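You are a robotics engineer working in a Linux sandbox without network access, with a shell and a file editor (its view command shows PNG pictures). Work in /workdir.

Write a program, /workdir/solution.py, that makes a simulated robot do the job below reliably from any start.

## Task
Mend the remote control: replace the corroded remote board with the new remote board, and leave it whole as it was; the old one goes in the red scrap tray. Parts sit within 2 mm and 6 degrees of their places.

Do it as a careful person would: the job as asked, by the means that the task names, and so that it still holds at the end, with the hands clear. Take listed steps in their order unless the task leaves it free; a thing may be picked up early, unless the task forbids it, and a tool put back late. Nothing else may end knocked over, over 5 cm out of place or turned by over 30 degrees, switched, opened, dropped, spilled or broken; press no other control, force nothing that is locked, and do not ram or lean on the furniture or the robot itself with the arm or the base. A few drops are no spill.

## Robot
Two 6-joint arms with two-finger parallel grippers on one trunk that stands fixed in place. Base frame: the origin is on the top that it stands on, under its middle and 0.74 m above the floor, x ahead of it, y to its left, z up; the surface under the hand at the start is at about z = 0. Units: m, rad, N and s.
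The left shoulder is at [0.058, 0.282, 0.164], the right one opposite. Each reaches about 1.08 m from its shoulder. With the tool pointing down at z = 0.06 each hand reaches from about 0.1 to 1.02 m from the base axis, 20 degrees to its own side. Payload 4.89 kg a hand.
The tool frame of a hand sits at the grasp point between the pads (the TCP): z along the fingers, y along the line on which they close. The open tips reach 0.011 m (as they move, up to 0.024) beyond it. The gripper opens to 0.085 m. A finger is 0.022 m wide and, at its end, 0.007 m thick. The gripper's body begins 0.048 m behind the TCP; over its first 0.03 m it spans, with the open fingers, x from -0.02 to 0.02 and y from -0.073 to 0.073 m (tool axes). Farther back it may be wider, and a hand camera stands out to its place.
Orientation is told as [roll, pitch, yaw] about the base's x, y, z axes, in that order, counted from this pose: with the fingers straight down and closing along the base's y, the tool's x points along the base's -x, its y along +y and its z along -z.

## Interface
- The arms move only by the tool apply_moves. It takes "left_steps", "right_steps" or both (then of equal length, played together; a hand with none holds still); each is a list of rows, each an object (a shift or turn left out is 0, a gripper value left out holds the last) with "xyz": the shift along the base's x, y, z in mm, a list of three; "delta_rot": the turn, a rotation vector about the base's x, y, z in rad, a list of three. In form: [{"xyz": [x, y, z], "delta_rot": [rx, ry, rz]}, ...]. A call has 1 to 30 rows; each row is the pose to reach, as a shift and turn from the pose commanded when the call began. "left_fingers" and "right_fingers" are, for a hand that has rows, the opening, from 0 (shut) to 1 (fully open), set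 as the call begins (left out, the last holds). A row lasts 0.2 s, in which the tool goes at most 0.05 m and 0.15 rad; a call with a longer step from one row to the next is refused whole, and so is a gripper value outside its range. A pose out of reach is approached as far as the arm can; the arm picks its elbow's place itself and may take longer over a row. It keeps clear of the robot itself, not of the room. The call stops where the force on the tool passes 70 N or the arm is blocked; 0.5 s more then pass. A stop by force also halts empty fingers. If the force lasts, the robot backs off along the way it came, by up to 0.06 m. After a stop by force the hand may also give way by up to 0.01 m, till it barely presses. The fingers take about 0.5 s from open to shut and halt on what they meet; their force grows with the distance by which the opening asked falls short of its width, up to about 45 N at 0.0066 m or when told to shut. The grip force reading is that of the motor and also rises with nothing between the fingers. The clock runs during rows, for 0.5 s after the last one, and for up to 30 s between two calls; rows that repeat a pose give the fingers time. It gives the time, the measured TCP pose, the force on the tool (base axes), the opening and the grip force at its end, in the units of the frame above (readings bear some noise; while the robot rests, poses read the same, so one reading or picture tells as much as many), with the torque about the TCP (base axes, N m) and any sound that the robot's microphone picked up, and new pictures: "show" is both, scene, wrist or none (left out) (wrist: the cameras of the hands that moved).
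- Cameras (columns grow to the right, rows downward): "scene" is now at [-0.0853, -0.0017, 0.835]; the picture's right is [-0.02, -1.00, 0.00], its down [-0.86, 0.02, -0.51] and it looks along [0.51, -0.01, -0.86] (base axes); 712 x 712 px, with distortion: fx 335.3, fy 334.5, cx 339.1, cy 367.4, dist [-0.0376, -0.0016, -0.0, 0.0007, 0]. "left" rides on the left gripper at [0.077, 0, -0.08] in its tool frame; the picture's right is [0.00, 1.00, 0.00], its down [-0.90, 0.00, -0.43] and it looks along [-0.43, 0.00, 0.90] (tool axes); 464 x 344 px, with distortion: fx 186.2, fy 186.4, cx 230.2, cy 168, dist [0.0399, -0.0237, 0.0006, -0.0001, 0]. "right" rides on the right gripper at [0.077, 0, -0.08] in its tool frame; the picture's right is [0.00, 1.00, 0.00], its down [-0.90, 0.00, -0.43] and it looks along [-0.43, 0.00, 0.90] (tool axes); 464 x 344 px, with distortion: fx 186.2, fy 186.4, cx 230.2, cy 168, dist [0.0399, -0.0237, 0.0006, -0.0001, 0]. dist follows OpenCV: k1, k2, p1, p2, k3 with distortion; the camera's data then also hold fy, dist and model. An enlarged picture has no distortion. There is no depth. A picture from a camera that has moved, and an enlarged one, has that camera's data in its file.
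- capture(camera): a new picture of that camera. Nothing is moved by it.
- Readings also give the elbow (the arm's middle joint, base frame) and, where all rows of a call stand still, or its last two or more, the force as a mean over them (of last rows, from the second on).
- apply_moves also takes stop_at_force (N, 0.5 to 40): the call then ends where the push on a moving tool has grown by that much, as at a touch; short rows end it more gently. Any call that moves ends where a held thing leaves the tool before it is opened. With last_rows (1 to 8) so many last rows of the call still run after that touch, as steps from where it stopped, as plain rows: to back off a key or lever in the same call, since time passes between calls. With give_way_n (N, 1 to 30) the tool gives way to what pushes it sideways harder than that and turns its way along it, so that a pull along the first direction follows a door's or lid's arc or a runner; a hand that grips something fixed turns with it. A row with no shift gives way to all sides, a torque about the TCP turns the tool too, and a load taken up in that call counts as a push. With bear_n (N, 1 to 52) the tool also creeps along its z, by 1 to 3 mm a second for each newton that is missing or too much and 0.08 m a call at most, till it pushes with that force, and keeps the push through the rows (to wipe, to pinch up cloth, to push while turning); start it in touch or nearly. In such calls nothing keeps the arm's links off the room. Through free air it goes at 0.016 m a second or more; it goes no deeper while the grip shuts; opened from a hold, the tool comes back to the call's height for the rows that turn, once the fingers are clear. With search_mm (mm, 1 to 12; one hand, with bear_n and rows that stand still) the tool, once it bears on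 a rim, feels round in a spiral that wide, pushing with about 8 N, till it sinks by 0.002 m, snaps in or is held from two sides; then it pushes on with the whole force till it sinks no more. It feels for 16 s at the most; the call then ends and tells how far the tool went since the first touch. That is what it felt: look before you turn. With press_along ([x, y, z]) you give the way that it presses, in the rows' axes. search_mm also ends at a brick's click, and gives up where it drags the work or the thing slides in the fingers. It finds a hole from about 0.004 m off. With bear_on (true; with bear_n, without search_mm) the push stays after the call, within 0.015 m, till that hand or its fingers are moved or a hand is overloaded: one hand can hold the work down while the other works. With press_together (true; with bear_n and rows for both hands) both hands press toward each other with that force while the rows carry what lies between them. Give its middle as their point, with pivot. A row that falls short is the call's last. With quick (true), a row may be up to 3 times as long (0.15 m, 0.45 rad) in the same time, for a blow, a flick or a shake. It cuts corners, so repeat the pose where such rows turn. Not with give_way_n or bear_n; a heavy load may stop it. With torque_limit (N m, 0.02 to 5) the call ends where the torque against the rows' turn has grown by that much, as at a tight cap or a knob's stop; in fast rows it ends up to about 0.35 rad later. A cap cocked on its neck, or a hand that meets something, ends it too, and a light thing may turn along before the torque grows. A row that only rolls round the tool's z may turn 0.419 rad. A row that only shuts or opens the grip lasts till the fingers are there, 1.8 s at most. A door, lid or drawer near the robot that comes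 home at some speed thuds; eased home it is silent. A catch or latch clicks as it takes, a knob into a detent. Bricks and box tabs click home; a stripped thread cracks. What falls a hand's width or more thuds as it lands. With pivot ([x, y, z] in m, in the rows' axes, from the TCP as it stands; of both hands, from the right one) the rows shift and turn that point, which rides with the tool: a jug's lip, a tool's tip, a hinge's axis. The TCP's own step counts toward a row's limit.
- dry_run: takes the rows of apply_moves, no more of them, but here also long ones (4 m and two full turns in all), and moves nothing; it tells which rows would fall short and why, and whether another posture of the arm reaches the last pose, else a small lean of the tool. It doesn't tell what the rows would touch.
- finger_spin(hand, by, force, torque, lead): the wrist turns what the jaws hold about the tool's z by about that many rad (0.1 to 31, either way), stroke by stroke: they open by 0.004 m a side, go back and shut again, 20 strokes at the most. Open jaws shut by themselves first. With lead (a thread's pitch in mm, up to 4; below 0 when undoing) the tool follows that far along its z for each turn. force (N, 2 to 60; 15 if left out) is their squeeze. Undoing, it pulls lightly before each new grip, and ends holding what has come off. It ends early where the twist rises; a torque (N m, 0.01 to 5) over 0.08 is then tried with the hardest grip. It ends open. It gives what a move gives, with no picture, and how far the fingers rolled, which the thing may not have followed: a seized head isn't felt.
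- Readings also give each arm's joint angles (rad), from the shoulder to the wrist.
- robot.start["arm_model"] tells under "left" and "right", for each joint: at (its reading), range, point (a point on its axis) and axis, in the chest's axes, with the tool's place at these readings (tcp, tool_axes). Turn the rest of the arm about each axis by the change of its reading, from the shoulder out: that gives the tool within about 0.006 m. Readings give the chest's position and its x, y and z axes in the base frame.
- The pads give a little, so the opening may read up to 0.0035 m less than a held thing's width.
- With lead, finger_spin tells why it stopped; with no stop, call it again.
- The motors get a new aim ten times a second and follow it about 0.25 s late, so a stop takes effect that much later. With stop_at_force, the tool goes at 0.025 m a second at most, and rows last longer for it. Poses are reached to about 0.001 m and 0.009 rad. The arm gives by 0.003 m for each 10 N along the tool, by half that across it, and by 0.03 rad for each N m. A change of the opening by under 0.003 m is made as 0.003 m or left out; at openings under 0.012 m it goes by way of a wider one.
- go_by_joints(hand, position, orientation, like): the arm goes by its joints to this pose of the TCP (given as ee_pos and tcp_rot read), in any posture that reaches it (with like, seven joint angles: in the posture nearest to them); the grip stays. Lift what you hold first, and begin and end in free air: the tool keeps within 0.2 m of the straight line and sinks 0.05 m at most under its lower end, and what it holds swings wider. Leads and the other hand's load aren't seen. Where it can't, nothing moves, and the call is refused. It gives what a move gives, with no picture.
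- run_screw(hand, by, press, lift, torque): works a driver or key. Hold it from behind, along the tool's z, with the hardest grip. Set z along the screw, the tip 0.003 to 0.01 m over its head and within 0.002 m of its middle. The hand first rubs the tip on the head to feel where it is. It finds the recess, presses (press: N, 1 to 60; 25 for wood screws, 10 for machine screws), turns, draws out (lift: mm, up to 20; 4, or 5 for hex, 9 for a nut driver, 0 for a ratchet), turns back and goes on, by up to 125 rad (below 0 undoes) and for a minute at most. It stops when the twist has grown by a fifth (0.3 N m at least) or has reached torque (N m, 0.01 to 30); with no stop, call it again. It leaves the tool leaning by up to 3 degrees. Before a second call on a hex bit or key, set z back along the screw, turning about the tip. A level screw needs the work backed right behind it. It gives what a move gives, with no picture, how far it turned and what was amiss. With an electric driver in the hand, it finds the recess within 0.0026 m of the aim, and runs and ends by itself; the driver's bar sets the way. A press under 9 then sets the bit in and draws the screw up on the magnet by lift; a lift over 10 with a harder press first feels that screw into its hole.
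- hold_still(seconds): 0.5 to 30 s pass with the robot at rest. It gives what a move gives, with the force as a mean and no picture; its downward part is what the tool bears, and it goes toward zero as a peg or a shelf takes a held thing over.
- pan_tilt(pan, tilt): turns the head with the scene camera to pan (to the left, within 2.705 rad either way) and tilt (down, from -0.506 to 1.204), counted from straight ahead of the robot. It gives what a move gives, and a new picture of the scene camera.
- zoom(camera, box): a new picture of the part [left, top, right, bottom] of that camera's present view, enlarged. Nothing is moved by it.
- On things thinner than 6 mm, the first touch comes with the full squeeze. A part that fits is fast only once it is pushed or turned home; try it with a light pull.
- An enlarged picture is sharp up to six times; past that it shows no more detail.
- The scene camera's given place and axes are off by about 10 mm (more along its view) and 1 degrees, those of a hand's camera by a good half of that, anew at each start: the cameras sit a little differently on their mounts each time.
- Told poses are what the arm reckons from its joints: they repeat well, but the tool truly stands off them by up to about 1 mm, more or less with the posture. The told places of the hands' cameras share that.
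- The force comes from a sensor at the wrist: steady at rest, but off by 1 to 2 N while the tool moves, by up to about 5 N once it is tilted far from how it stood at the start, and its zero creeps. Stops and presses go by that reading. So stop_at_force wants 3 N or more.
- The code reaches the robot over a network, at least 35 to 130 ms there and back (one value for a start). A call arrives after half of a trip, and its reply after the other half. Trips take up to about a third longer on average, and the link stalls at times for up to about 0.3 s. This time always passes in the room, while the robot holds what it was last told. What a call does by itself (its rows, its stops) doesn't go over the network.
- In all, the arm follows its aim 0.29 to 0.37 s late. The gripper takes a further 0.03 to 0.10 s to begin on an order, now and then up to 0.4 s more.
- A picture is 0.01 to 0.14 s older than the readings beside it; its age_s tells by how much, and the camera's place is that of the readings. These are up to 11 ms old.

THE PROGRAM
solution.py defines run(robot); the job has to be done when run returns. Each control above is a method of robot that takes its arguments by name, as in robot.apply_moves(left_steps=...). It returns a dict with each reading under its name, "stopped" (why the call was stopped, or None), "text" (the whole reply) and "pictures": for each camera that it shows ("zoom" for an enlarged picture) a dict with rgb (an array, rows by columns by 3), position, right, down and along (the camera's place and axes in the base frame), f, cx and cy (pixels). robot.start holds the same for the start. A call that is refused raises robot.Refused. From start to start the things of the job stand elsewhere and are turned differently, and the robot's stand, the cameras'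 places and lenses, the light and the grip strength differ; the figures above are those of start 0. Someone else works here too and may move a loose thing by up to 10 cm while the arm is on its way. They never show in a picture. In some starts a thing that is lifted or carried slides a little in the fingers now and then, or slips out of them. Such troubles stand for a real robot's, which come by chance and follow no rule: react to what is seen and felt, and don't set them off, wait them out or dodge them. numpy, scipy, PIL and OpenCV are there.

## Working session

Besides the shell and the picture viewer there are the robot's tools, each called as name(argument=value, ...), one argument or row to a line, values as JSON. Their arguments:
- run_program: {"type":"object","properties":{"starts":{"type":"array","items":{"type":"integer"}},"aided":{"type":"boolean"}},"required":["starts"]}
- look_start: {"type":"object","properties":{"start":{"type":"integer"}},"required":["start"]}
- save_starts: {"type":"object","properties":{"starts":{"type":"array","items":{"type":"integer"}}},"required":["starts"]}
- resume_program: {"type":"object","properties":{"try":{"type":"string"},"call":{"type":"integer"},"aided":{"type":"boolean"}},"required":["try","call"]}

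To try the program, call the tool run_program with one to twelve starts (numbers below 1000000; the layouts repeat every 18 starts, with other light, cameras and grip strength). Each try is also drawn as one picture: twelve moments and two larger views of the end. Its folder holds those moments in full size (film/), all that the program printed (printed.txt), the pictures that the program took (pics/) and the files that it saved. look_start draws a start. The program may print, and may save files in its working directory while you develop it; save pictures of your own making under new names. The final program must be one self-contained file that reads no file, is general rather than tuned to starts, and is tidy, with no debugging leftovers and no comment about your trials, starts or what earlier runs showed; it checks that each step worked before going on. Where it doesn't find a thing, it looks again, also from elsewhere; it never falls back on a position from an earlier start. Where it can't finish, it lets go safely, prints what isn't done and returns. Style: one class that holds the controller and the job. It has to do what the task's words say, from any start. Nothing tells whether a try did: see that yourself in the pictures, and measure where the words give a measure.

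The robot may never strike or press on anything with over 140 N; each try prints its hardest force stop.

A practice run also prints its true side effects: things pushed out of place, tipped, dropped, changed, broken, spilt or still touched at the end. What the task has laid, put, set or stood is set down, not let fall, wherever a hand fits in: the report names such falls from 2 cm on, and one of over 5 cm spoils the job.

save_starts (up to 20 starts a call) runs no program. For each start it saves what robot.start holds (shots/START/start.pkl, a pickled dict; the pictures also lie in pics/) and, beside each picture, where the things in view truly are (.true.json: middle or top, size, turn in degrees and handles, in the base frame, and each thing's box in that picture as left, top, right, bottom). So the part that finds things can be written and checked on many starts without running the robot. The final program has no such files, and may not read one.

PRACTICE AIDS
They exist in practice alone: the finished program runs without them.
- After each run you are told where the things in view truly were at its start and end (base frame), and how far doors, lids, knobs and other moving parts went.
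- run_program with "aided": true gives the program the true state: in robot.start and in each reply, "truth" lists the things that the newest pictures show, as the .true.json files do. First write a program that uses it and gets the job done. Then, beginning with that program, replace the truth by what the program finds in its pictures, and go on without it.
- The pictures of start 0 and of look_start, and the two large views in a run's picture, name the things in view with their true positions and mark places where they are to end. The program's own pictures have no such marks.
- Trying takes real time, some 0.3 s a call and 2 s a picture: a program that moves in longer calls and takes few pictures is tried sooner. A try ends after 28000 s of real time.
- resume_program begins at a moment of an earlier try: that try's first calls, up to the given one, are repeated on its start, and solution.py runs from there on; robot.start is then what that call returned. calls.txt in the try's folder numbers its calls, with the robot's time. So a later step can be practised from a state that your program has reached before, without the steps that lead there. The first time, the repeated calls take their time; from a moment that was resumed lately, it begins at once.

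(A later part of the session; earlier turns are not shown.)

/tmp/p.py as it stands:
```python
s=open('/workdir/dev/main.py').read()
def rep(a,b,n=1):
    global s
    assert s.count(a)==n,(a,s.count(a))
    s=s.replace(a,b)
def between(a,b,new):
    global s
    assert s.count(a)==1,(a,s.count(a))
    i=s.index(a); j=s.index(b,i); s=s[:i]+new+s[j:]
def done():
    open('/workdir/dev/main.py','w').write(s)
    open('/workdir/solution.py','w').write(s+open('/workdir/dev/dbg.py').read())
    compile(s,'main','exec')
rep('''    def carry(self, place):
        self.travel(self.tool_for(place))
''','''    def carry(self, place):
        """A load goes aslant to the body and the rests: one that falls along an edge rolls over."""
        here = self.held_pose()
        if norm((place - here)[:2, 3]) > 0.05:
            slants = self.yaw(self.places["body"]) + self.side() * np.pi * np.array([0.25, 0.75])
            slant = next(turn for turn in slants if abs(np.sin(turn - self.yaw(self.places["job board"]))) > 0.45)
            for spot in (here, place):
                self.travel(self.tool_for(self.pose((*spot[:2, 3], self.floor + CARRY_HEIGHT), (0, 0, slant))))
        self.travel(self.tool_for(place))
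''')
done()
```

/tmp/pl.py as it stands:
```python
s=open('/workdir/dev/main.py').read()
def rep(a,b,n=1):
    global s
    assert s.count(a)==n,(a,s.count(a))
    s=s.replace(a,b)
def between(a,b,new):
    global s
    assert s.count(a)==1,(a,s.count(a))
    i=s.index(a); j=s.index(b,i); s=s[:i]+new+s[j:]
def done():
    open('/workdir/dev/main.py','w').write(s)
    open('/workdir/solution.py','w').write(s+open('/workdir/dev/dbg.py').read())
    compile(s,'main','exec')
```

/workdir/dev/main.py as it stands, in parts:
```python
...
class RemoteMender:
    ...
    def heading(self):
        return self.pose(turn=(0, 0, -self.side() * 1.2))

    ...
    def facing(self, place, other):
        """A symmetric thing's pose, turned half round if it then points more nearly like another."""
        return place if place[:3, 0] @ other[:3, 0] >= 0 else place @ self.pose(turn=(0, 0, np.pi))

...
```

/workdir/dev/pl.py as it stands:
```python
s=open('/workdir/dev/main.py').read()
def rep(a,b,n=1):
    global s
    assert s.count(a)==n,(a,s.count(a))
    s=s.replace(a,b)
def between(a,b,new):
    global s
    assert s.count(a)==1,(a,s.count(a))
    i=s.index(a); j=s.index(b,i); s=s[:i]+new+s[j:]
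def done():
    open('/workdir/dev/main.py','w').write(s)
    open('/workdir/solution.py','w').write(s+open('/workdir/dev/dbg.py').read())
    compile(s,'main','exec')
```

run_program(
  starts=[20,24,27,28,30,33,36,40,44,47,50,35],
  aided=true,
)

```text
start 20: the program ran to its end; ended at 868 s after 481 calls; force stops 0; side effects: none; picture: runs/071_start20/film.png
truly, at the start (base frame, m): remote body middle [0.237, 0.111, 0.02], turned -45.0 degrees; new remote board middle [0.338, -0.135, 0.016], turned -87.0 degrees; rubber keypad middle [0.223, 0.126, 0.032], turned -45.0 degrees; face plate middle [0.223, 0.126, 0.026], turned -45.0 degrees; red scrap tray top [0.252, 0.281, 0.011], turned 93.0 degrees; remote control leaflet middle [0.516, 0.052, 0.133], turned -88.0 degrees; blue t-shirt middle [0.404, 0.701, 0.046], its own corners (two of the hem, then the upper outer ends) [[0.361, 0.603, 0.002], [0.38, 0.635, 0.001], [0.444, 0.605, 0.03], [0.429, 0.605, 0.004]], the middle of its top edge [0.425, 0.76, 0.079], 13% lying open; job board middle [0.253, 0.071, 0.008], turned -87.0 degrees; scrap tray middle [0.252, 0.281, 0.016], turned -87.0 degrees
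truly, at the end (base frame, m): remote body middle [0.236, 0.111, 0.02], turned -45.0 degrees; new remote board middle [0.222, 0.125, 0.026], turned -45.0 degrees; rubber keypad middle [0.223, 0.125, 0.032], turned -45.0 degrees; face plate middle [0.222, 0.125, 0.026], turned -45.0 degrees; corroded remote board middle [0.262, 0.296, 0.012], turned -1.0 degrees; red scrap tray top [0.255, 0.296, 0.011], turned 89.0 degrees; blue t-shirt middle [0.404, 0.701, 0.046], its own corners (two of the hem, then the upper outer ends) [[0.361, 0.603, 0.002], [0.38, 0.635, 0.001], [0.444, 0.605, 0.03], [0.429, 0.605, 0.004]], the middle of its top edge [0.425, 0.76, 0.079], 13% lying open; scrap tray middle [0.255, 0.296, 0.016], turned -91.0 degrees
<face plate 0.33 #71> <keypad 0.74 #151> <old board 0.53 #214> [MADE ROOM] <new board r0.30 #296> <keypad 0.69 #361> <face plate 0.68 #421> [in the scrap tray.]

start 24: the program ran to its end; ended at 913 s after 515 calls; force stops 0; side effects: none; picture: runs/071_start24/film.png
truly, at the start (base frame, m): remote body middle [0.332, -0.004, 0.02], turned -103.0 degrees; new remote board middle [0.406, -0.196, 0.016], turned -90.0 degrees; rubber keypad middle [0.337, 0.016, 0.032], turned -103.0 degrees; face plate middle [0.337, 0.016, 0.026], turned -103.0 degrees; red scrap tray top [0.342, 0.224, 0.011], turned 90.0 degrees; remote control leaflet middle [0.598, 0.077, 0.133], turned -85.0 degrees; scrap tray middle [0.342, 0.224, 0.016], turned -90.0 degrees; blue t-shirt middle [0.504, 0.651, 0.046], its own corners (two of the hem, then the upper outer ends) [[0.461, 0.553, 0.002], [0.48, 0.585, 0.001], [0.544, 0.555, 0.03], [0.529, 0.555, 0.004]], the middle of its top edge [0.525, 0.71, 0.079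], 13% lying open; job board middle [0.332, 0.014, 0.008], turned -90.0 degrees
truly, at the end (base frame, m): remote body middle [0.318, -0.003, 0.02], turned -95.0 degrees; new remote board middle [0.321, 0.017, 0.026], turned -95.0 degrees; rubber keypad middle [0.321, 0.017, 0.032], turned -95.0 degrees; face plate middle [0.32, 0.017, 0.026], turned -95.0 degrees; corroded remote board middle [0.342, 0.224, 0.012], turned 0.0 degrees; red scrap tray top [0.342, 0.224, 0.011], turned 90.0 degrees; blue t-shirt middle [0.504, 0.651, 0.046], its own corners (two of the hem, then the upper outer ends) [[0.461, 0.553, 0.002], [0.48, 0.585, 0.001], [0.544, 0.555, 0.03], [0.529, 0.555, 0.004]], the middle of its top edge [0.525, 0.71, 0.079], 13% lying open; scrap tray middle [0.342, 0.224, 0.016], turned -90.0 degrees; remote control leaflet middle [0.598, 0.077, 0.133], turned -85.0 degrees
<face plate 0.38 #71> <keypad 0.31 #149> <old board r0.21 #211> [MADE ROOM] <new board 0.86 #300> [needed a better grip.] <keypad 0.53 #390> <face plate 0.36 #446> [in the scrap tray.]

start 27: the program ran to its end; ended at 956 s after 534 calls; force stops 0; side effects: none; picture: runs/071_start27/film.png
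truly, at the start (base frame, m): remote body middle [0.305, 0.049, 0.02], turned -116.0 degrees; new remote board middle [0.423, -0.212, 0.016], turned -90.0 degrees; rubber keypad middle [0.314, 0.067, 0.032], turned -116.0 degrees; face plate middle [0.314, 0.067, 0.026], turned -116.0 degrees; red scrap tray top [0.356, 0.208, 0.011], turned 90.0 degrees; remote control leaflet middle [0.619, 0.057, 0.133], turned -89.0 degrees; job board middle [0.347, -0.002, 0.008], turned -90.0 degrees; blue t-shirt middle [0.504, 0.651, 0.046], its own corners (two of the hem, then the upper outer ends) [[0.461, 0.553, 0.002], [0.48, 0.585, 0.001], [0.544, 0.555, 0.03], [0.529, 0.555, 0.004]], the middle of its top edge [0.525, 0.71, 0.079], 13% lying open
truly, at the end (base frame, m): remote body middle [0.305, 0.05, 0.02], turned -116.0 degrees; new remote board middle [0.313, 0.068, 0.026], turned -116.0 degrees; rubber keypad middle [0.313, 0.068, 0.032], turned -116.0 degrees; face plate middle [0.314, 0.068, 0.026], turned 64.0 degrees; corroded remote board middle [0.348, 0.203, 0.012], turned 3.0 degrees; red scrap tray top [0.356, 0.208, 0.011], turned 90.0 degrees; blue t-shirt middle [0.504, 0.651, 0.046], its own corners (two of the hem, then the upper outer ends) [[0.461, 0.553, 0.002], [0.48, 0.585, 0.001], [0.544, 0.555, 0.03], [0.529, 0.555, 0.004]], the middle of its top edge [0.525, 0.71, 0.079], 13% lying open; scrap tray middle [0.356, 0.208, 0.016], turned -90.0 degrees
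<face plate 0.61 #77> <keypad 0.71 #165> <old board 0.93 #235> <new board 0.07 #265> [longer where it was.] <keypad r0.95 #366> [needed a better grip.] <face plate 0.20 #457> [in the scrap tray.]

start 28: the program ran to its end; ended at 814 s after 474 calls; force stops 0; side effects: none; picture: runs/071_start28/film.png
truly, at the start (base frame, m): remote body middle [0.328, 0.01, 0.02], turned -87.0 degrees; new remote board middle [0.427, -0.192, 0.016], turned -91.0 degrees; rubber keypad middle [0.327, 0.03, 0.032], turned -87.0 degrees; face plate middle [0.327, 0.03, 0.026], turned -87.0 degrees; red scrap tray top [0.367, 0.228, 0.011], turned 89.0 degrees; remote control leaflet middle [0.616, -0.061, 0.133], turned -90.0 degrees; scrap tray middle [0.367, 0.228, 0.016], turned -91.0 degrees; job board middle [0.354, 0.019, 0.008], turned -91.0 degrees
truly, at the end (base frame, m): remote body middle [0.328, 0.01, 0.02], turned -86.0 degrees; new remote board middle [0.326, 0.03, 0.026], turned -87.0 degrees; rubber keypad middle [0.327, 0.03, 0.032], turned -86.0 degrees; face plate middle [0.326, 0.03, 0.026], turned -87.0 degrees; corroded remote board middle [0.368, 0.228, 0.012], turned -1.0 degrees; red scrap tray top [0.367, 0.228, 0.011], turned 89.0 degrees; blue t-shirt middle [0.504, 0.651, 0.046], its own corners (two of the hem, then the upper outer ends) [[0.461, 0.553, 0.002], [0.48, 0.585, 0.001], [0.544, 0.555, 0.03], [0.529, 0.555, 0.004]], the middle of its top edge [0.525, 0.71, 0.079], 13% lying open; scrap tray middle [0.367, 0.228, 0.016], turned -91.0 degrees
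<face plate 0.48 #70> <keypad 0.44 #153> <new board 0.99 #255> <keypad 0.13 #324> [needed a better grip.] <face plate 0.04 #422> [in the scrap tray.]

start 30: the program ran to its end; ended at 825 s after 522 calls; force stops 0; side effects: none; picture: runs/071_start30/film.png
truly, at the start (base frame, m): remote body middle [0.335, -0.053, 0.02], turned -66.0 degrees; new remote board middle [0.442, -0.197, 0.016], turned -85.0 degrees; rubber keypad middle [0.326, -0.035, 0.032], turned -66.0 degrees; face plate middle [0.326, -0.035, 0.026], turned -66.0 degrees; red scrap tray top [0.344, 0.216, 0.011], turned 95.0 degrees; remote control leaflet middle [0.62, 0.07, 0.133], turned -91.0 degrees; scrap tray middle [0.344, 0.216, 0.016], turned -85.0 degrees; job board middle [0.35, 0.006, 0.008], turned -85.0 degrees
truly, at the end (base frame, m): remote body middle [0.331, -0.053, 0.02], turned -66.0 degrees; new remote board middle [0.323, -0.035, 0.026], turned -66.0 degrees; rubber keypad middle [0.323, -0.035, 0.032], turned -66.0 degrees; face plate middle [0.323, -0.035, 0.026], turned -66.0 degrees; corroded remote board middle [0.344, 0.216, 0.012], turned 5.0 degrees; red scrap tray top [0.344, 0.216, 0.011], turned 95.0 degrees; blue t-shirt middle [0.504, 0.651, 0.046], its own corners (two of the hem, then the upper outer ends) [[0.461, 0.553, 0.002], [0.48, 0.585, 0.001], [0.544, 0.555, 0.03], [0.529, 0.555, 0.004]], the middle of its top edge [0.525, 0.71, 0.079], 13% lying open; scrap tray middle [0.344, 0.216, 0.016], turned -85.0 degrees; remote control leaflet middle [0.62, 0.07, 0.133], turned -91.0 degrees
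<keypad 0.21 #135> <old board 0.15 #232> <new board 0.81 #311> <keypad 0.00 #376> [needed a better grip.] <face plate 0.07 #467> [in the scrap tray.]

start 33: the program ran to its end; ended at 827 s after 487 calls; force stops 0; side effects: none; picture: runs/071_start33/film.png
truly, at the start (base frame, m): remote body middle [0.324, 0.004, 0.02], turned -123.0 degrees; new remote board middle [0.405, -0.195, 0.016], turned -95.0 degrees; rubber keypad middle [0.334, 0.02, 0.032], turned -123.0 degrees; face plate middle [0.334, 0.02, 0.026], turned -123.0 degrees; red scrap tray top [0.376, 0.229, 0.011], turned 85.0 degrees; remote control leaflet middle [0.617, 0.009, 0.133], turned -93.0 degrees; scrap tray middle [0.376, 0.229, 0.016], turned -95.0 degrees; job board middle [0.348, 0.02, 0.008], turned -95.0 degrees
truly, at the end (base frame, m): remote body middle [0.324, 0.003, 0.02], turned -123.0 degrees; new remote board middle [0.335, 0.019, 0.026], turned -123.0 degrees; rubber keypad middle [0.335, 0.019, 0.032], turned -123.0 degrees; face plate middle [0.335, 0.019, 0.026], turned -123.0 degrees; corroded remote board middle [0.366, 0.22, 0.012], turned 0.0 degrees; red scrap tray top [0.376, 0.229, 0.011], turned 85.0 degrees; blue t-shirt middle [0.504, 0.651, 0.046], its own corners (two of the hem, then the upper outer ends) [[0.461, 0.553, 0.002], [0.48, 0.585, 0.001], [0.544, 0.555, 0.03], [0.529, 0.555, 0.004]], the middle of its top edge [0.525, 0.71, 0.079], 13% lying open; scrap tray middle [0.376, 0.229, 0.016], turned -95.0 degrees
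<face plate 0.09 #81> <keypad r0.73 #166> <old board 0.89 #233> <new board 0.22 #263> <keypad 0.13 #330> [needed a better grip.] <face plate 0.24 #429> [in the scrap tray.]

start 36: the program ran to its end; ended at 787 s after 480 calls; force stops 0; side effects: none; picture: runs/071_start36/film.png
truly, at the start (base frame, m): remote body middle [0.224, 0.053, 0.02], turned -93.0 degrees; new remote board middle [0.362, -0.109, 0.016], turned -91.0 degrees; rubber keypad middle [0.225, 0.073, 0.032], turned -93.0 degrees; face plate middle [0.225, 0.073, 0.026], turned -93.0 degrees; red scrap tray top [0.335, 0.116, 0.011], turned -8.0 degrees; remote control leaflet middle [0.573, 0.038, 0.133], turned -91.0 degrees; blue t-shirt middle [0.454, 0.701, 0.046], its own corners (two of the hem, then the upper outer ends) [[0.411, 0.603, 0.002], [0.43, 0.635, 0.001], [0.494, 0.605, 0.03], [0.479, 0.605, 0.004]], the middle of its top edge [0.475, 0.76, 0.079], 13% lying open
truly, at the end (base frame, m): remote body middle [0.225, 0.052, 0.02], turned -93.0 degrees; new remote board middle [0.226, 0.072, 0.026], turned -93.0 degrees; rubber keypad middle [0.226, 0.073, 0.032], turned -93.0 degrees; face plate middle [0.226, 0.072, 0.026], turned -93.0 degrees; corroded remote board middle [0.335, 0.115, 0.012], turned -97.0 degrees; red scrap tray top [0.335, 0.116, 0.011], turned -8.0 degrees; blue t-shirt middle [0.454, 0.701, 0.046], its own corners (two of the hem, then the upper outer ends) [[0.411, 0.603, 0.002], [0.43, 0.635, 0.001], [0.494, 0.605, 0.03], [0.479, 0.605, 0.004]], the middle of its top edge [0.475, 0.76, 0.079], 13% lying open
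<keypad 0.28 #142> <old board 0.42 #212> <new board 0.07 #288> <keypad 0.61 #355> [longer where it was.] <face plate 0.33 #426> [in the scrap tray.]

start 40: the program ran to its end; ended at 912 s after 525 calls; force stops 0; side effects: none; picture: runs/071_start40/film.png
truly, at the start (base frame, m): remote body middle [0.238, 0.082, 0.02], turned -91.0 degrees; new remote board middle [0.378, -0.075, 0.016], turned -87.0 degrees; rubber keypad middle [0.238, 0.102, 0.032], turned -91.0 degrees; face plate middle [0.238, 0.102, 0.026], turned -91.0 degrees; red scrap tray top [0.291, 0.341, 0.011], turned 93.0 degrees; remote control leaflet middle [0.573, 0.079, 0.133], turned -91.0 degrees; blue t-shirt middle [0.453, 0.752, 0.046], its own corners (two of the hem, then the upper outer ends) [[0.411, 0.653, 0.002], [0.429, 0.685, 0.001], [0.493, 0.655, 0.03], [0.479, 0.655, 0.004]], the middle of its top edge [0.475, 0.81, 0.079], 13% lying open; job board middle [0.292, 0.131, 0.008], turned -87.0 degrees
truly, at the end (base frame, m): remote body middle [0.239, 0.082, 0.02], turned -91.0 degrees; new remote board middle [0.24, 0.101, 0.026], turned -91.0 degrees; rubber keypad middle [0.239, 0.101, 0.032], turned -91.0 degrees; face plate middle [0.24, 0.101, 0.026], turned -91.0 degrees; corroded remote board middle [0.297, 0.342, 0.012], turned 3.0 degrees; red scrap tray top [0.291, 0.341, 0.011], turned 93.0 degrees; scrap tray middle [0.291, 0.341, 0.016], turned -87.0 degrees; remote control leaflet middle [0.573, 0.079, 0.133], turned -91.0 degrees; blue t-shirt middle [0.453, 0.752, 0.046], its own corners (two of the hem, then the upper outer ends) [[0.411, 0.653, 0.002], [0.429, 0.685, 0.001], [0.493, 0.655, 0.03], [0.479, 0.655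, 0.004]], the middle of its top edge [0.475, 0.81, 0.079], 13% lying open
<face plate r0.62 #74> <keypad 0.12 #192> <old board r0.55 #284> <new board r0.67 #353> <keypad 0.46 #410> <face plate 0.25 #473> [in the scrap tray.]

start 44: the program ran to its end; ended at 828 s after 510 calls; force stops 0; side effects: none; picture: runs/071_start44/film.png
truly, at the start (base frame, m): remote body middle [0.259, -0.012, 0.02], turned -90.0 degrees; new remote board middle [0.396, -0.209, 0.016], turned -94.0 degrees; rubber keypad middle [0.259, 0.008, 0.032], turned -90.0 degrees; face plate middle [0.259, 0.008, 0.026], turned -90.0 degrees; red scrap tray top [0.36, 0.214, 0.011], turned 86.0 degrees; remote control leaflet middle [0.625, -0.076, 0.133], turned -90.0 degrees; scrap tray middle [0.36, 0.214, 0.016], turned -94.0 degrees; job board middle [0.336, 0.006, 0.008], turned -94.0 degrees
truly, at the end (base frame, m): remote body middle [0.257, -0.011, 0.02], turned -89.0 degrees; new remote board middle [0.257, 0.009, 0.026], turned -90.0 degrees; rubber keypad middle [0.257, 0.009, 0.032], turned -89.0 degrees; face plate middle [0.257, 0.009, 0.026], turned -89.0 degrees; corroded remote board middle [0.36, 0.214, 0.012], turned -4.0 degrees; red scrap tray top [0.36, 0.214, 0.011], turned 86.0 degrees; blue t-shirt middle [0.504, 0.651, 0.046], its own corners (two of the hem, then the upper outer ends) [[0.461, 0.553, 0.002], [0.48, 0.585, 0.001], [0.544, 0.555, 0.03], [0.529, 0.555, 0.004]], the middle of its top edge [0.525, 0.71, 0.079], 13% lying open; scrap tray middle [0.36, 0.214, 0.016], turned -94.0 degrees
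<face plate 0.14 #80> <keypad r0.90 #164> [hand cannot reach there.] <old board 0.61 #255> <new board r0.64 #334> <keypad 0.92 #394> <face plate 0.06 #455> [in the scrap tray.]

start 47: the program ran to its end; ended at 787 s after 465 calls; force stops 0; side effects: none; picture: runs/071_start47/film.png
truly, at the start (base frame, m): remote body middle [0.296, -0.051, 0.02], turned -83.0 degrees; new remote board middle [0.422, -0.211, 0.016], turned -90.0 degrees; rubber keypad middle [0.294, -0.031, 0.032], turned -83.0 degrees; face plate middle [0.294, -0.031, 0.026], turned -83.0 degrees; red scrap tray top [0.356, 0.208, 0.011], turned 90.0 degrees; remote control leaflet middle [0.61, -0.07, 0.133], turned -88.0 degrees; scrap tray middle [0.356, 0.208, 0.016], turned -90.0 degrees; job board middle [0.347, -0.002, 0.008], turned -90.0 degrees
truly, at the end (base frame, m): remote body middle [0.296, -0.051, 0.02], turned -83.0 degrees; new remote board middle [0.294, -0.031, 0.026], turned -83.0 degrees; rubber keypad middle [0.294, -0.031, 0.032], turned -83.0 degrees; face plate middle [0.294, -0.031, 0.026], turned -83.0 degrees; corroded remote board middle [0.356, 0.209, 0.012], turned 0.0 degrees; red scrap tray top [0.356, 0.208, 0.011], turned 90.0 degrees; blue t-shirt middle [0.503, 0.652, 0.046], its own corners (two of the hem, then the upper outer ends) [[0.461, 0.553, 0.002], [0.479, 0.585, 0.001], [0.543, 0.555, 0.03], [0.529, 0.555, 0.004]], the middle of its top edge [0.525, 0.71, 0.079], 13% lying open; scrap tray middle [0.356, 0.208, 0.016], turned -90.0 degrees
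<face plate 0.60 #75> <keypad 0.35 #155> <old board 0.87 #226> <new board 0.12 #293> <keypad 0.06 #357> <face plate r0.05 #413> [in the scrap tray.]

start 50: the program ran to its end; ended at 1411 s after 882 calls; force stops 0; side effects: none; picture: runs/071_start50/film.png
truly, at the start (base frame, m): remote body middle [0.299, -0.008, 0.02], turned -88.0 degrees; new remote board middle [0.444, -0.156, 0.016], turned -86.0 degrees; rubber keypad middle [0.298, 0.012, 0.032], turned -88.0 degrees; face plate middle [0.298, 0.012, 0.026], turned -88.0 degrees; red scrap tray top [0.347, 0.258, 0.011], turned 94.0 degrees; remote control leaflet middle [0.617, 0.072, 0.133], turned -89.0 degrees; scrap tray middle [0.347, 0.258, 0.016], turned -86.0 degrees; blue t-shirt middle [0.504, 0.701, 0.046], its own corners (two of the hem, then the upper outer ends) [[0.461, 0.603, 0.002], [0.48, 0.635, 0.001], [0.544, 0.605, 0.03], [0.529, 0.605, 0.004]], the middle of its top edge [0.525, 0.76, 0.079], 13% lying open
truly, at the end (base frame, m): remote body middle [0.29, -0.016, 0.02], turned -82.0 degrees; new remote board middle [0.287, 0.004, 0.026], turned -82.0 degrees; rubber keypad middle [0.288, 0.003, 0.032], turned -82.0 degrees; face plate middle [0.287, 0.003, 0.026], turned -82.0 degrees; corroded remote board middle [0.348, 0.258, 0.012], turned 4.0 degrees; red scrap tray top [0.348, 0.258, 0.011], turned 94.0 degrees; scrap tray middle [0.348, 0.258, 0.016], turned -86.0 degrees; blue t-shirt middle [0.504, 0.701, 0.046], its own corners (two of the hem, then the upper outer ends) [[0.461, 0.603, 0.002], [0.48, 0.635, 0.001], [0.544, 0.605, 0.03], [0.529, 0.605, 0.004]], the middle of its top edge [0.525, 0.76, 0.079], 13% lying open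; remote control leaflet middle [0.617, 0.072, 0.133], turned -89.0 degrees
<face plate 0.34 #75> <keypad r0.40 #156> <old board 0.36 #229> [on the old board.] [on the old board.] [on the old board.] [be pushed clear first.] [MADE ROOM] <new board 0.53 #627> [needed a better grip.] <keypad r0.51 #745> [something on its way.] <face plate 0.95 #822> [in the scrap tray.]

start 35: the program ran to its end; ended at 690 s after 398 calls; force stops 0; side effects: none; picture: runs/071_start35/film.png
truly, at the start (base frame, m): remote body middle [0.329, -0.027, 0.02], turned -79.0 degrees; new remote board middle [0.437, -0.195, 0.016], turned -88.0 degrees; rubber keypad middle [0.325, -0.008, 0.032], turned -79.0 degrees; face plate middle [0.325, -0.008, 0.026], turned -79.0 degrees; red scrap tray top [0.356, 0.222, 0.011], turned 92.0 degrees; remote control leaflet middle [0.603, 0.001, 0.133], turned -89.0 degrees; scrap tray middle [0.356, 0.222, 0.016], turned -88.0 degrees; job board middle [0.354, 0.012, 0.008], turned -88.0 degrees
truly, at the end (base frame, m): remote body middle [0.326, -0.034, 0.02], turned -77.0 degrees; new remote board middle [0.321, -0.014, 0.026], turned -77.0 degrees; rubber keypad middle [0.341, -0.171, 0.022], turned -29.0 degrees; face plate middle [0.286, -0.203, 0.013], turned -88.0 degrees; corroded remote board middle [0.356, 0.222, 0.012], turned 2.0 degrees; red scrap tray top [0.356, 0.222, 0.011], turned 92.0 degrees; blue t-shirt middle [0.504, 0.651, 0.046], its own corners (two of the hem, then the upper outer ends) [[0.461, 0.553, 0.002], [0.48, 0.585, 0.001], [0.544, 0.555, 0.03], [0.529, 0.555, 0.004]], the middle of its top edge [0.525, 0.71, 0.079], 13% lying open; scrap tray middle [0.356, 0.222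, 0.016], turned -88.0 degrees
<face plate 0.76 #71> <keypad r0.86 #148> <old board 0.45 #215> [MADE ROOM] <new board 0.56 #300> <keypad 0.27 #363> [cannot find the keypad.]
```

```bash
cd /workdir; python3 dev/dropstat.py 70 71; grep -B6 -m1 "stopped on its way" runs/070_start31/log.txt | cut -c1-230; echo; grep -B9 -m1 "cannot reach" runs/071_start44/log.txt | cut -c1-200; echo; grep "face plate at" runs/071_start27/log.txt | tail -8 | cut -c1-150
```

```text
134 drops 2 failed
face plate  ['0/16', '0/17', '0/7', '0/2', '0/0', '0/0', '0/0']
keypad      ['0/22', '0/7', '0/17', '0/0', '0/0', '1/1', '1/1']
old board   ['0/10', '0/7', '0/3', '0/0', '0/0', '0/0', '0/0']
new board   ['0/13', '0/7', '0/4', '0/0', '0/0', '0/0', '0/0']
[0, 4, 15, 30, 42, 65, 125, 181]
('070_start35', 'keypad', 'fit the keyp', 347, 65, True)
('071_start35', 'keypad', 'fit the keyp', 363, 177, True)
 ACCEPT [0.34, 0.28, 0.14, 0.34] keypad at [259.6  37.2  15.8] yaw -1.7 tilt 20.2 | ERR xy [8.6 2.2] z 8.8 yaw -0.7 (tilt 16, age 0)
  #161 dry_run 
  #162 278s l n3 [0.2684, 0.0349, 0.0802] [0.004, 0.0, -0.014] F[-0.3, 0.1, -0.5] w0.0853 g0.1  
  #163 280s l n4 [0.2424, 0.0374, 0.0788] [0.012, -0.349, -0.034] F[0.7, 0.4, -0.3] w0.0391 g0.0 {'left_fingers': 0.462} 
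  #164 282s l n7 [0.2422, 0.0373, 0.0537] [0.012, -0.349, -0.034] F[0.6, 0.2, -0.2] w0.0391 g0.1 {'stop_at_force': 7} 
  #165 284s l n5 [0.2425, 0.0366, 0.0435] [0.012, -0.349, -0.034] F[0.3, 0.8, -0.6] w0.0391 g0.1 {'stop_at_force': 7} ['stopped in row 5 (left hand): the force on the tool changed by as much']
Trying again to take the keypad out: the hand was stopped on its way.

  #193 330s l n15 [0.2515, -0.2456, 0.0685] [-0.004, 0.009, -1.404] F[-0.2, 0.5, -0.3] w0.022 g15.6  
  #194 332s l n16 [0.2516, -0.2456, 0.0685] [-0.004, 0.009, -1.404] F[0.0, 0.6, -0.5] w0.022 g15.6 {'stop_at_force': 7} 
  #195 333s l n1 [0.2516, -0.2456, 0.0685] [-0.004, 0.009, -1.404] F[-0.2, 0.7, -0.3] w0.022 g16.0 {'show': 'wrist'} 
 NOHOLD [51.7  1.2 22.2 -2.3 -9.   8.4] keypad at [ 244.1 -194.2   46.7] yaw -80.9 tilt 0.1 | ERR xy [1.1 2.8] z 0.7 yaw 0.1 (tilt 1, age 0)
  #196 336s l n25 [0.2504, -0.2456, 0.0686] [-0.004, 0.009, -1.412] F[0.4, 0.1, -0.1] w0.022 g15.4 {'stop_at_force': 7} 
  #197 337s l n3 [0.2504, -0.2456, 0.0686] [-0.004, 0.009, -1.412] F[0.5, -0.1, 0.2] w0.022 g15.4  
  #198 338s l n3 [0.2504, -0.2456, 0.0686] [-0.004, 0.009, -1.412] F[0.2, 0.0, 0.0] w0.022 g15.5  
  #199 339s l n3 [0.2504, -0.2456, 0.0686] [-0.004, 0.009, -1.412] F[0.2, 0.0, -0.1] w0.022 g15.3  
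  #200 340s l n3 [0.2504, -0.2456, 0.0686] [-0.004, 0.009, -1.412] F[0.2, 0.1, -0.1] w0.022 g15.3  
Trying again to take the keypad out: the hand cannot reach there.

 ACCEPT [0.92, 0.29, 0.29] face plate at [ 275.1 -159.7   10.9] yaw -157.6 tilt 5.6 | ERR xy [-1.9  0.3] z 3.9 yaw 0.4 (tilt 10, age 0)
 ACCEPT [0.7] face plate at [ 276.6 -162.1   11.8] yaw -157.8 tilt 9.1 | ERR xy [-0.4 -2.1] z 4.8 yaw 0.2 (tilt 10, age 0)
 HOLD [ 0.8  0.9 24.  -4.9 -1.9  2.7] face plate at [ 277.  -162.5   50.3] yaw -157.6 tilt 9.3 | ERR xy [ 0.  -2.5] z 5.3 yaw -0.6 (tilt 9, age 0)
 ACCEPT [1.0, 0.31, 0.27] face plate at [ 269.7 -143.2   12.8] yaw -43.4 tilt 4.1 | ERR xy [-0.3 -0.2] z 5.8 yaw -0.4 (tilt 5, age 0)
 ACCEPT [1.0] face plate at [ 269.1 -142.9   13.3] yaw -43.4 tilt 5.1 | ERR xy [-0.9  0.1] z 6.3 yaw -0.4 (tilt 5, age 0)
 HOLD [-0.1 -0.1 25.  -5.4 -1.2  1.7] face plate at [ 268.6 -143.4   50.6] yaw -43.4 tilt 5.0 | ERR xy [-0.4 -0.4] z 6.6 yaw -0.4 (tilt 5, age 0)
 HOLD [-1.8  0.2 27.5  0.1 -1.4  1.9] face plate at [302.1  44.6  45.9] yaw -115.8 tilt 0.6 | ERR xy [ 0.1 -1.4] z -0.1 yaw 0.2 (tilt 0, age 0)
 HOLD [-1.7  0.3 27.2  0.8 -1.5  2.5] face plate at [313.2  67.6  37.7] yaw -115.8 tilt 0.1 | ERR xy [ 0.2 -0.4] z 0.7 yaw 0.2 (tilt 0, age 0)
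```

```bash
cd /workdir; cat dev/pl.py - > /tmp/p.py <<'E'
rep('''        self.places[name] = place if name in ("remote", "body", "keypad") else self.facing(place, self.heading())
        return True
''','''        if name not in ("remote", "body", "keypad"):
            # It looks alike both ways round; its way is the one nearer to its last and to the hand's usual.
            place = self.facing(place, self.places.get(name, self.heading()) + self.heading())
        self.places[name] = place
        return True
''')
done()
E
python3 /tmp/p.py; cp dev/main.py solution.py; cp dev/main.py dev/main_v9.py; awk 'length>120' solution.py; python3 -m pyflakes solution.py 2>&1 | head; diff dev/main_v6.py solution.py | head -150
```

```text
python3.13: No module named pyflakes
63c63
< GOOD_FIT, FAIR_FIT, WEAK_FIT = 0.8, 0.53, 0.45
---
> GOOD_FIT, SURE_FIT, FAIR_FIT, WEAK_FIT = 0.8, 0.7, 0.53, 0.45
132c132
<             if quality > 0.7 and all(norm((place - other)[:2, 3]) > 0.06 for other in rests):
---
>             if quality > SURE_FIT and all(norm((place - other)[:2, 3]) > 0.06 for other in rests):
135c135,136
<             self.places[f"rest {index}"] = self.on_floor(place)
---
>             name = f"rest {index}"
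>             self.places[name] = self.on_floor(place)
137c138
<                 self.locate(f"rest {index}")
---
>                 self.track(name, self.look_at(name))
144,147c145
<         spot = self.free_spot(name)
<         if self.over_body():
<             self.pass_battery_end(spot)
<         self.set_down(spot)
---
>         self.set_down(self.free_spot(name))
219a218
>         part = self.places[name] if name == "keypad" else self.facing(self.places[name], self.places["body"])
223d221
<         part = self.places[name] if name == "keypad" else self.facing(self.places[name], seat)
230,231d227
<         if self.held is None:
<             self.track("body", self.look_at("body"))
233d228
<         self.pass_battery_end(self.held_pose())
249,256d243
<     def pass_battery_end(self, outside):
<         """To or from a place beyond the tall battery end, the load goes over it lengthwise."""
<         body = self.places["body"]
<         if self.apply(inv(body), outside[:3, 3])[0] > BATTERY_END:
<             tool = self.tool_for(body @ self.pose((SIZE["body"][0] - BODY_MIDDLE, 0, CARRY_HEIGHT)))
<             if self.in_reach(tool):
<                 self.travel(tool)
< 
324a312,313
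>         if name != "remote":
>             self.follow_body()
329d317
<         seated = name == "remote" or self.distance_to("body", self.footprint(name)).max() < 0
331c319
<         if grip is None or (self.misses % 4 == 0 and not seated):
---
>         if grip is None or (self.misses % 4 == 0 and not self.seated(name)):
357a346,348
>     def seated(self, name):
>         return name == "remote" or self.distance_to("body", self.footprint(name)).max() < 0
> 
680a672,678
>         """A load goes aslant to the body and the rests: one that falls along an edge rolls over."""
>         here = self.held_pose()
>         if norm((place - here)[:2, 3]) > 0.05:
>             slants = self.yaw(self.places["body"]) + self.side() * np.pi * np.array([0.25, 0.75])
>             slant = next(turn for turn in slants if abs(np.sin(turn - self.yaw(self.places["job board"]))) > 0.45)
>             for spot in (here, place):
>                 self.travel(self.tool_for(self.pose((*spot[:2, 3], self.floor + CARRY_HEIGHT), (0, 0, slant))))
784c782
<         """Find a thing with the hand's camera; if it has gone, search for it first. Gives the view."""
---
>         """Find a thing with the hand's camera; if it has moved, look again from over it. Gives the view."""
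786c784
<             view = self.look_at(name, attempt)
---
>             expected, view = self.places[name], self.look_at(name, attempt)
788,789c786,788
<                 return view
<             if not self.search(name, view, self.places[name]) and attempt:
---
>                 if norm((self.places[name] - expected)[:2, 3]) < 0.035 or attempt > 2:
>                     return view
>             elif attempt:
792a792,796
>     def follow_body(self):
>         """The body may have been moved. If it does not show from higher up either, a fallen part hides it."""
>         if not self.track("body", self.look_at("body")):
>             self.track("body", self.look_at("body", 5))
> 
811c815,817
<                 if self.search(name, view):
---
>                 found = self.sweep(name, view, WORK_ZONE, [np.mean(self.heights(name))], LOOSE)
>                 # From far off, even a weak sign of a lost thing is worth a closer look.
>                 if self.accept(name, found, WEAK_FIT if name in self.places else FAIR_FIT):
836,838c842,844
<     def search(self, name, view, near=None):
<         """Look for a thing in any position, around a place or in the whole work zone."""
<         x0, x1, y0, y1 = WORK_ZONE
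---
>     def sweep(self, name, view, zone, heights, freedom):
>         """Fits of a thing that may lie anywhere in a zone, turned any way."""
>         x0, x1, y0, y1 = zone
840,841d845
<         if near is not None:
<             middle, span = near[:2, 3], (0.13, 0.13)
846d849
<         heights = self.heights(name) if near is not None else [np.mean(self.heights(name))]
848,851c851,852
<                  for hit in self.find(self.shapes[kind], self.pose((*middle, z)), view, span, turns, LOOSE, cell, 6)]
<         # From far off, even a weak sign of a lost thing is worth a closer look.
<         needed = WEAK_FIT if near is None and name in self.places else FAIR_FIT
<         return self.accept(name, found + self.find_fallen(name, found, view), needed)
---
>                  for hit in self.find(self.shapes[kind], self.pose((*middle, z)), view, span, turns, freedom, cell, 6)]
>         return found + self.find_fallen(name, found, view)
854c855
<         """Find a thing within a few centimetres of where it is thought to be."""
---
>         """Find a thing about where it is thought to be; a loose one, if in doubt, also farther round."""
865c866,870
<         return self.accept(name, found + self.find_fallen(name, found, view), FAIR_FIT)
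---
>         found += self.find_fallen(name, found, view)
>         if max(map(QUALITY, found)) < SURE_FIT and self.kind(name) != "rest":
>             zone = np.repeat(guess[:2, 3], 2) + (-0.13, 0.13, -0.13, 0.13)
>             found += self.sweep(name, view, zone, self.heights(name), freedom)
>         return self.accept(name, found, FAIR_FIT)
884,886c889,892
<         known = self.places[name]
<         found = self.find(self.shapes[name], known, view, (0.018, 0.004), [0], freedom)
<         return bool(found) and norm((found[0][0] - known)[:3, 3]) < 3 * MM and self.accept(name, found, WEAK_FIT)
---
>         shape, known = self.shapes[name], self.places[name]
>         found = self.find(shape, known, view, (0.018, 0.004), [0], freedom) + [self.fit(shape, known, view, freedom)]
>         best = max(found, key=QUALITY)
>         return norm((best[0] - known)[:3, 3]) < 3 * MM and self.accept(name, [best], WEAK_FIT)
894c900,906
<         self.places[name] = place if name in ("remote", "body", "keypad") else self.facing(place, self.heading())
---
>         if name == "body":
>             for part in list(filter(self.seated, GRIP)):
>                 self.places[part] = place @ inv(self.places["body"]) @ self.places[part]
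>         if name not in ("remote", "body", "keypad"):
>             # It looks alike both ways round; its way is the one nearer to its last and to the hand's usual.
>             place = self.facing(place, self.places.get(name, self.heading()) + self.heading())
>         self.places[name] = place
898c910,915
<         """A weak fit far off the job board, or where the other board lies, shows something else."""
---
>         """A fit where another thing is known to lie, or a weak one far off the job board, shows something else."""
>         if name == "body" and norm((place - self.places[name])[:2, 3]) > 0.01:
>             borne = [part for part in GRIP if self.places[part][2, 3] > self.floor + 12 * MM]
>             under = self.relief(self.apply(place, self.grid(0.1, 0.03)), name, self.held, *borne)
>             if under.max() > self.floor + MM:
```

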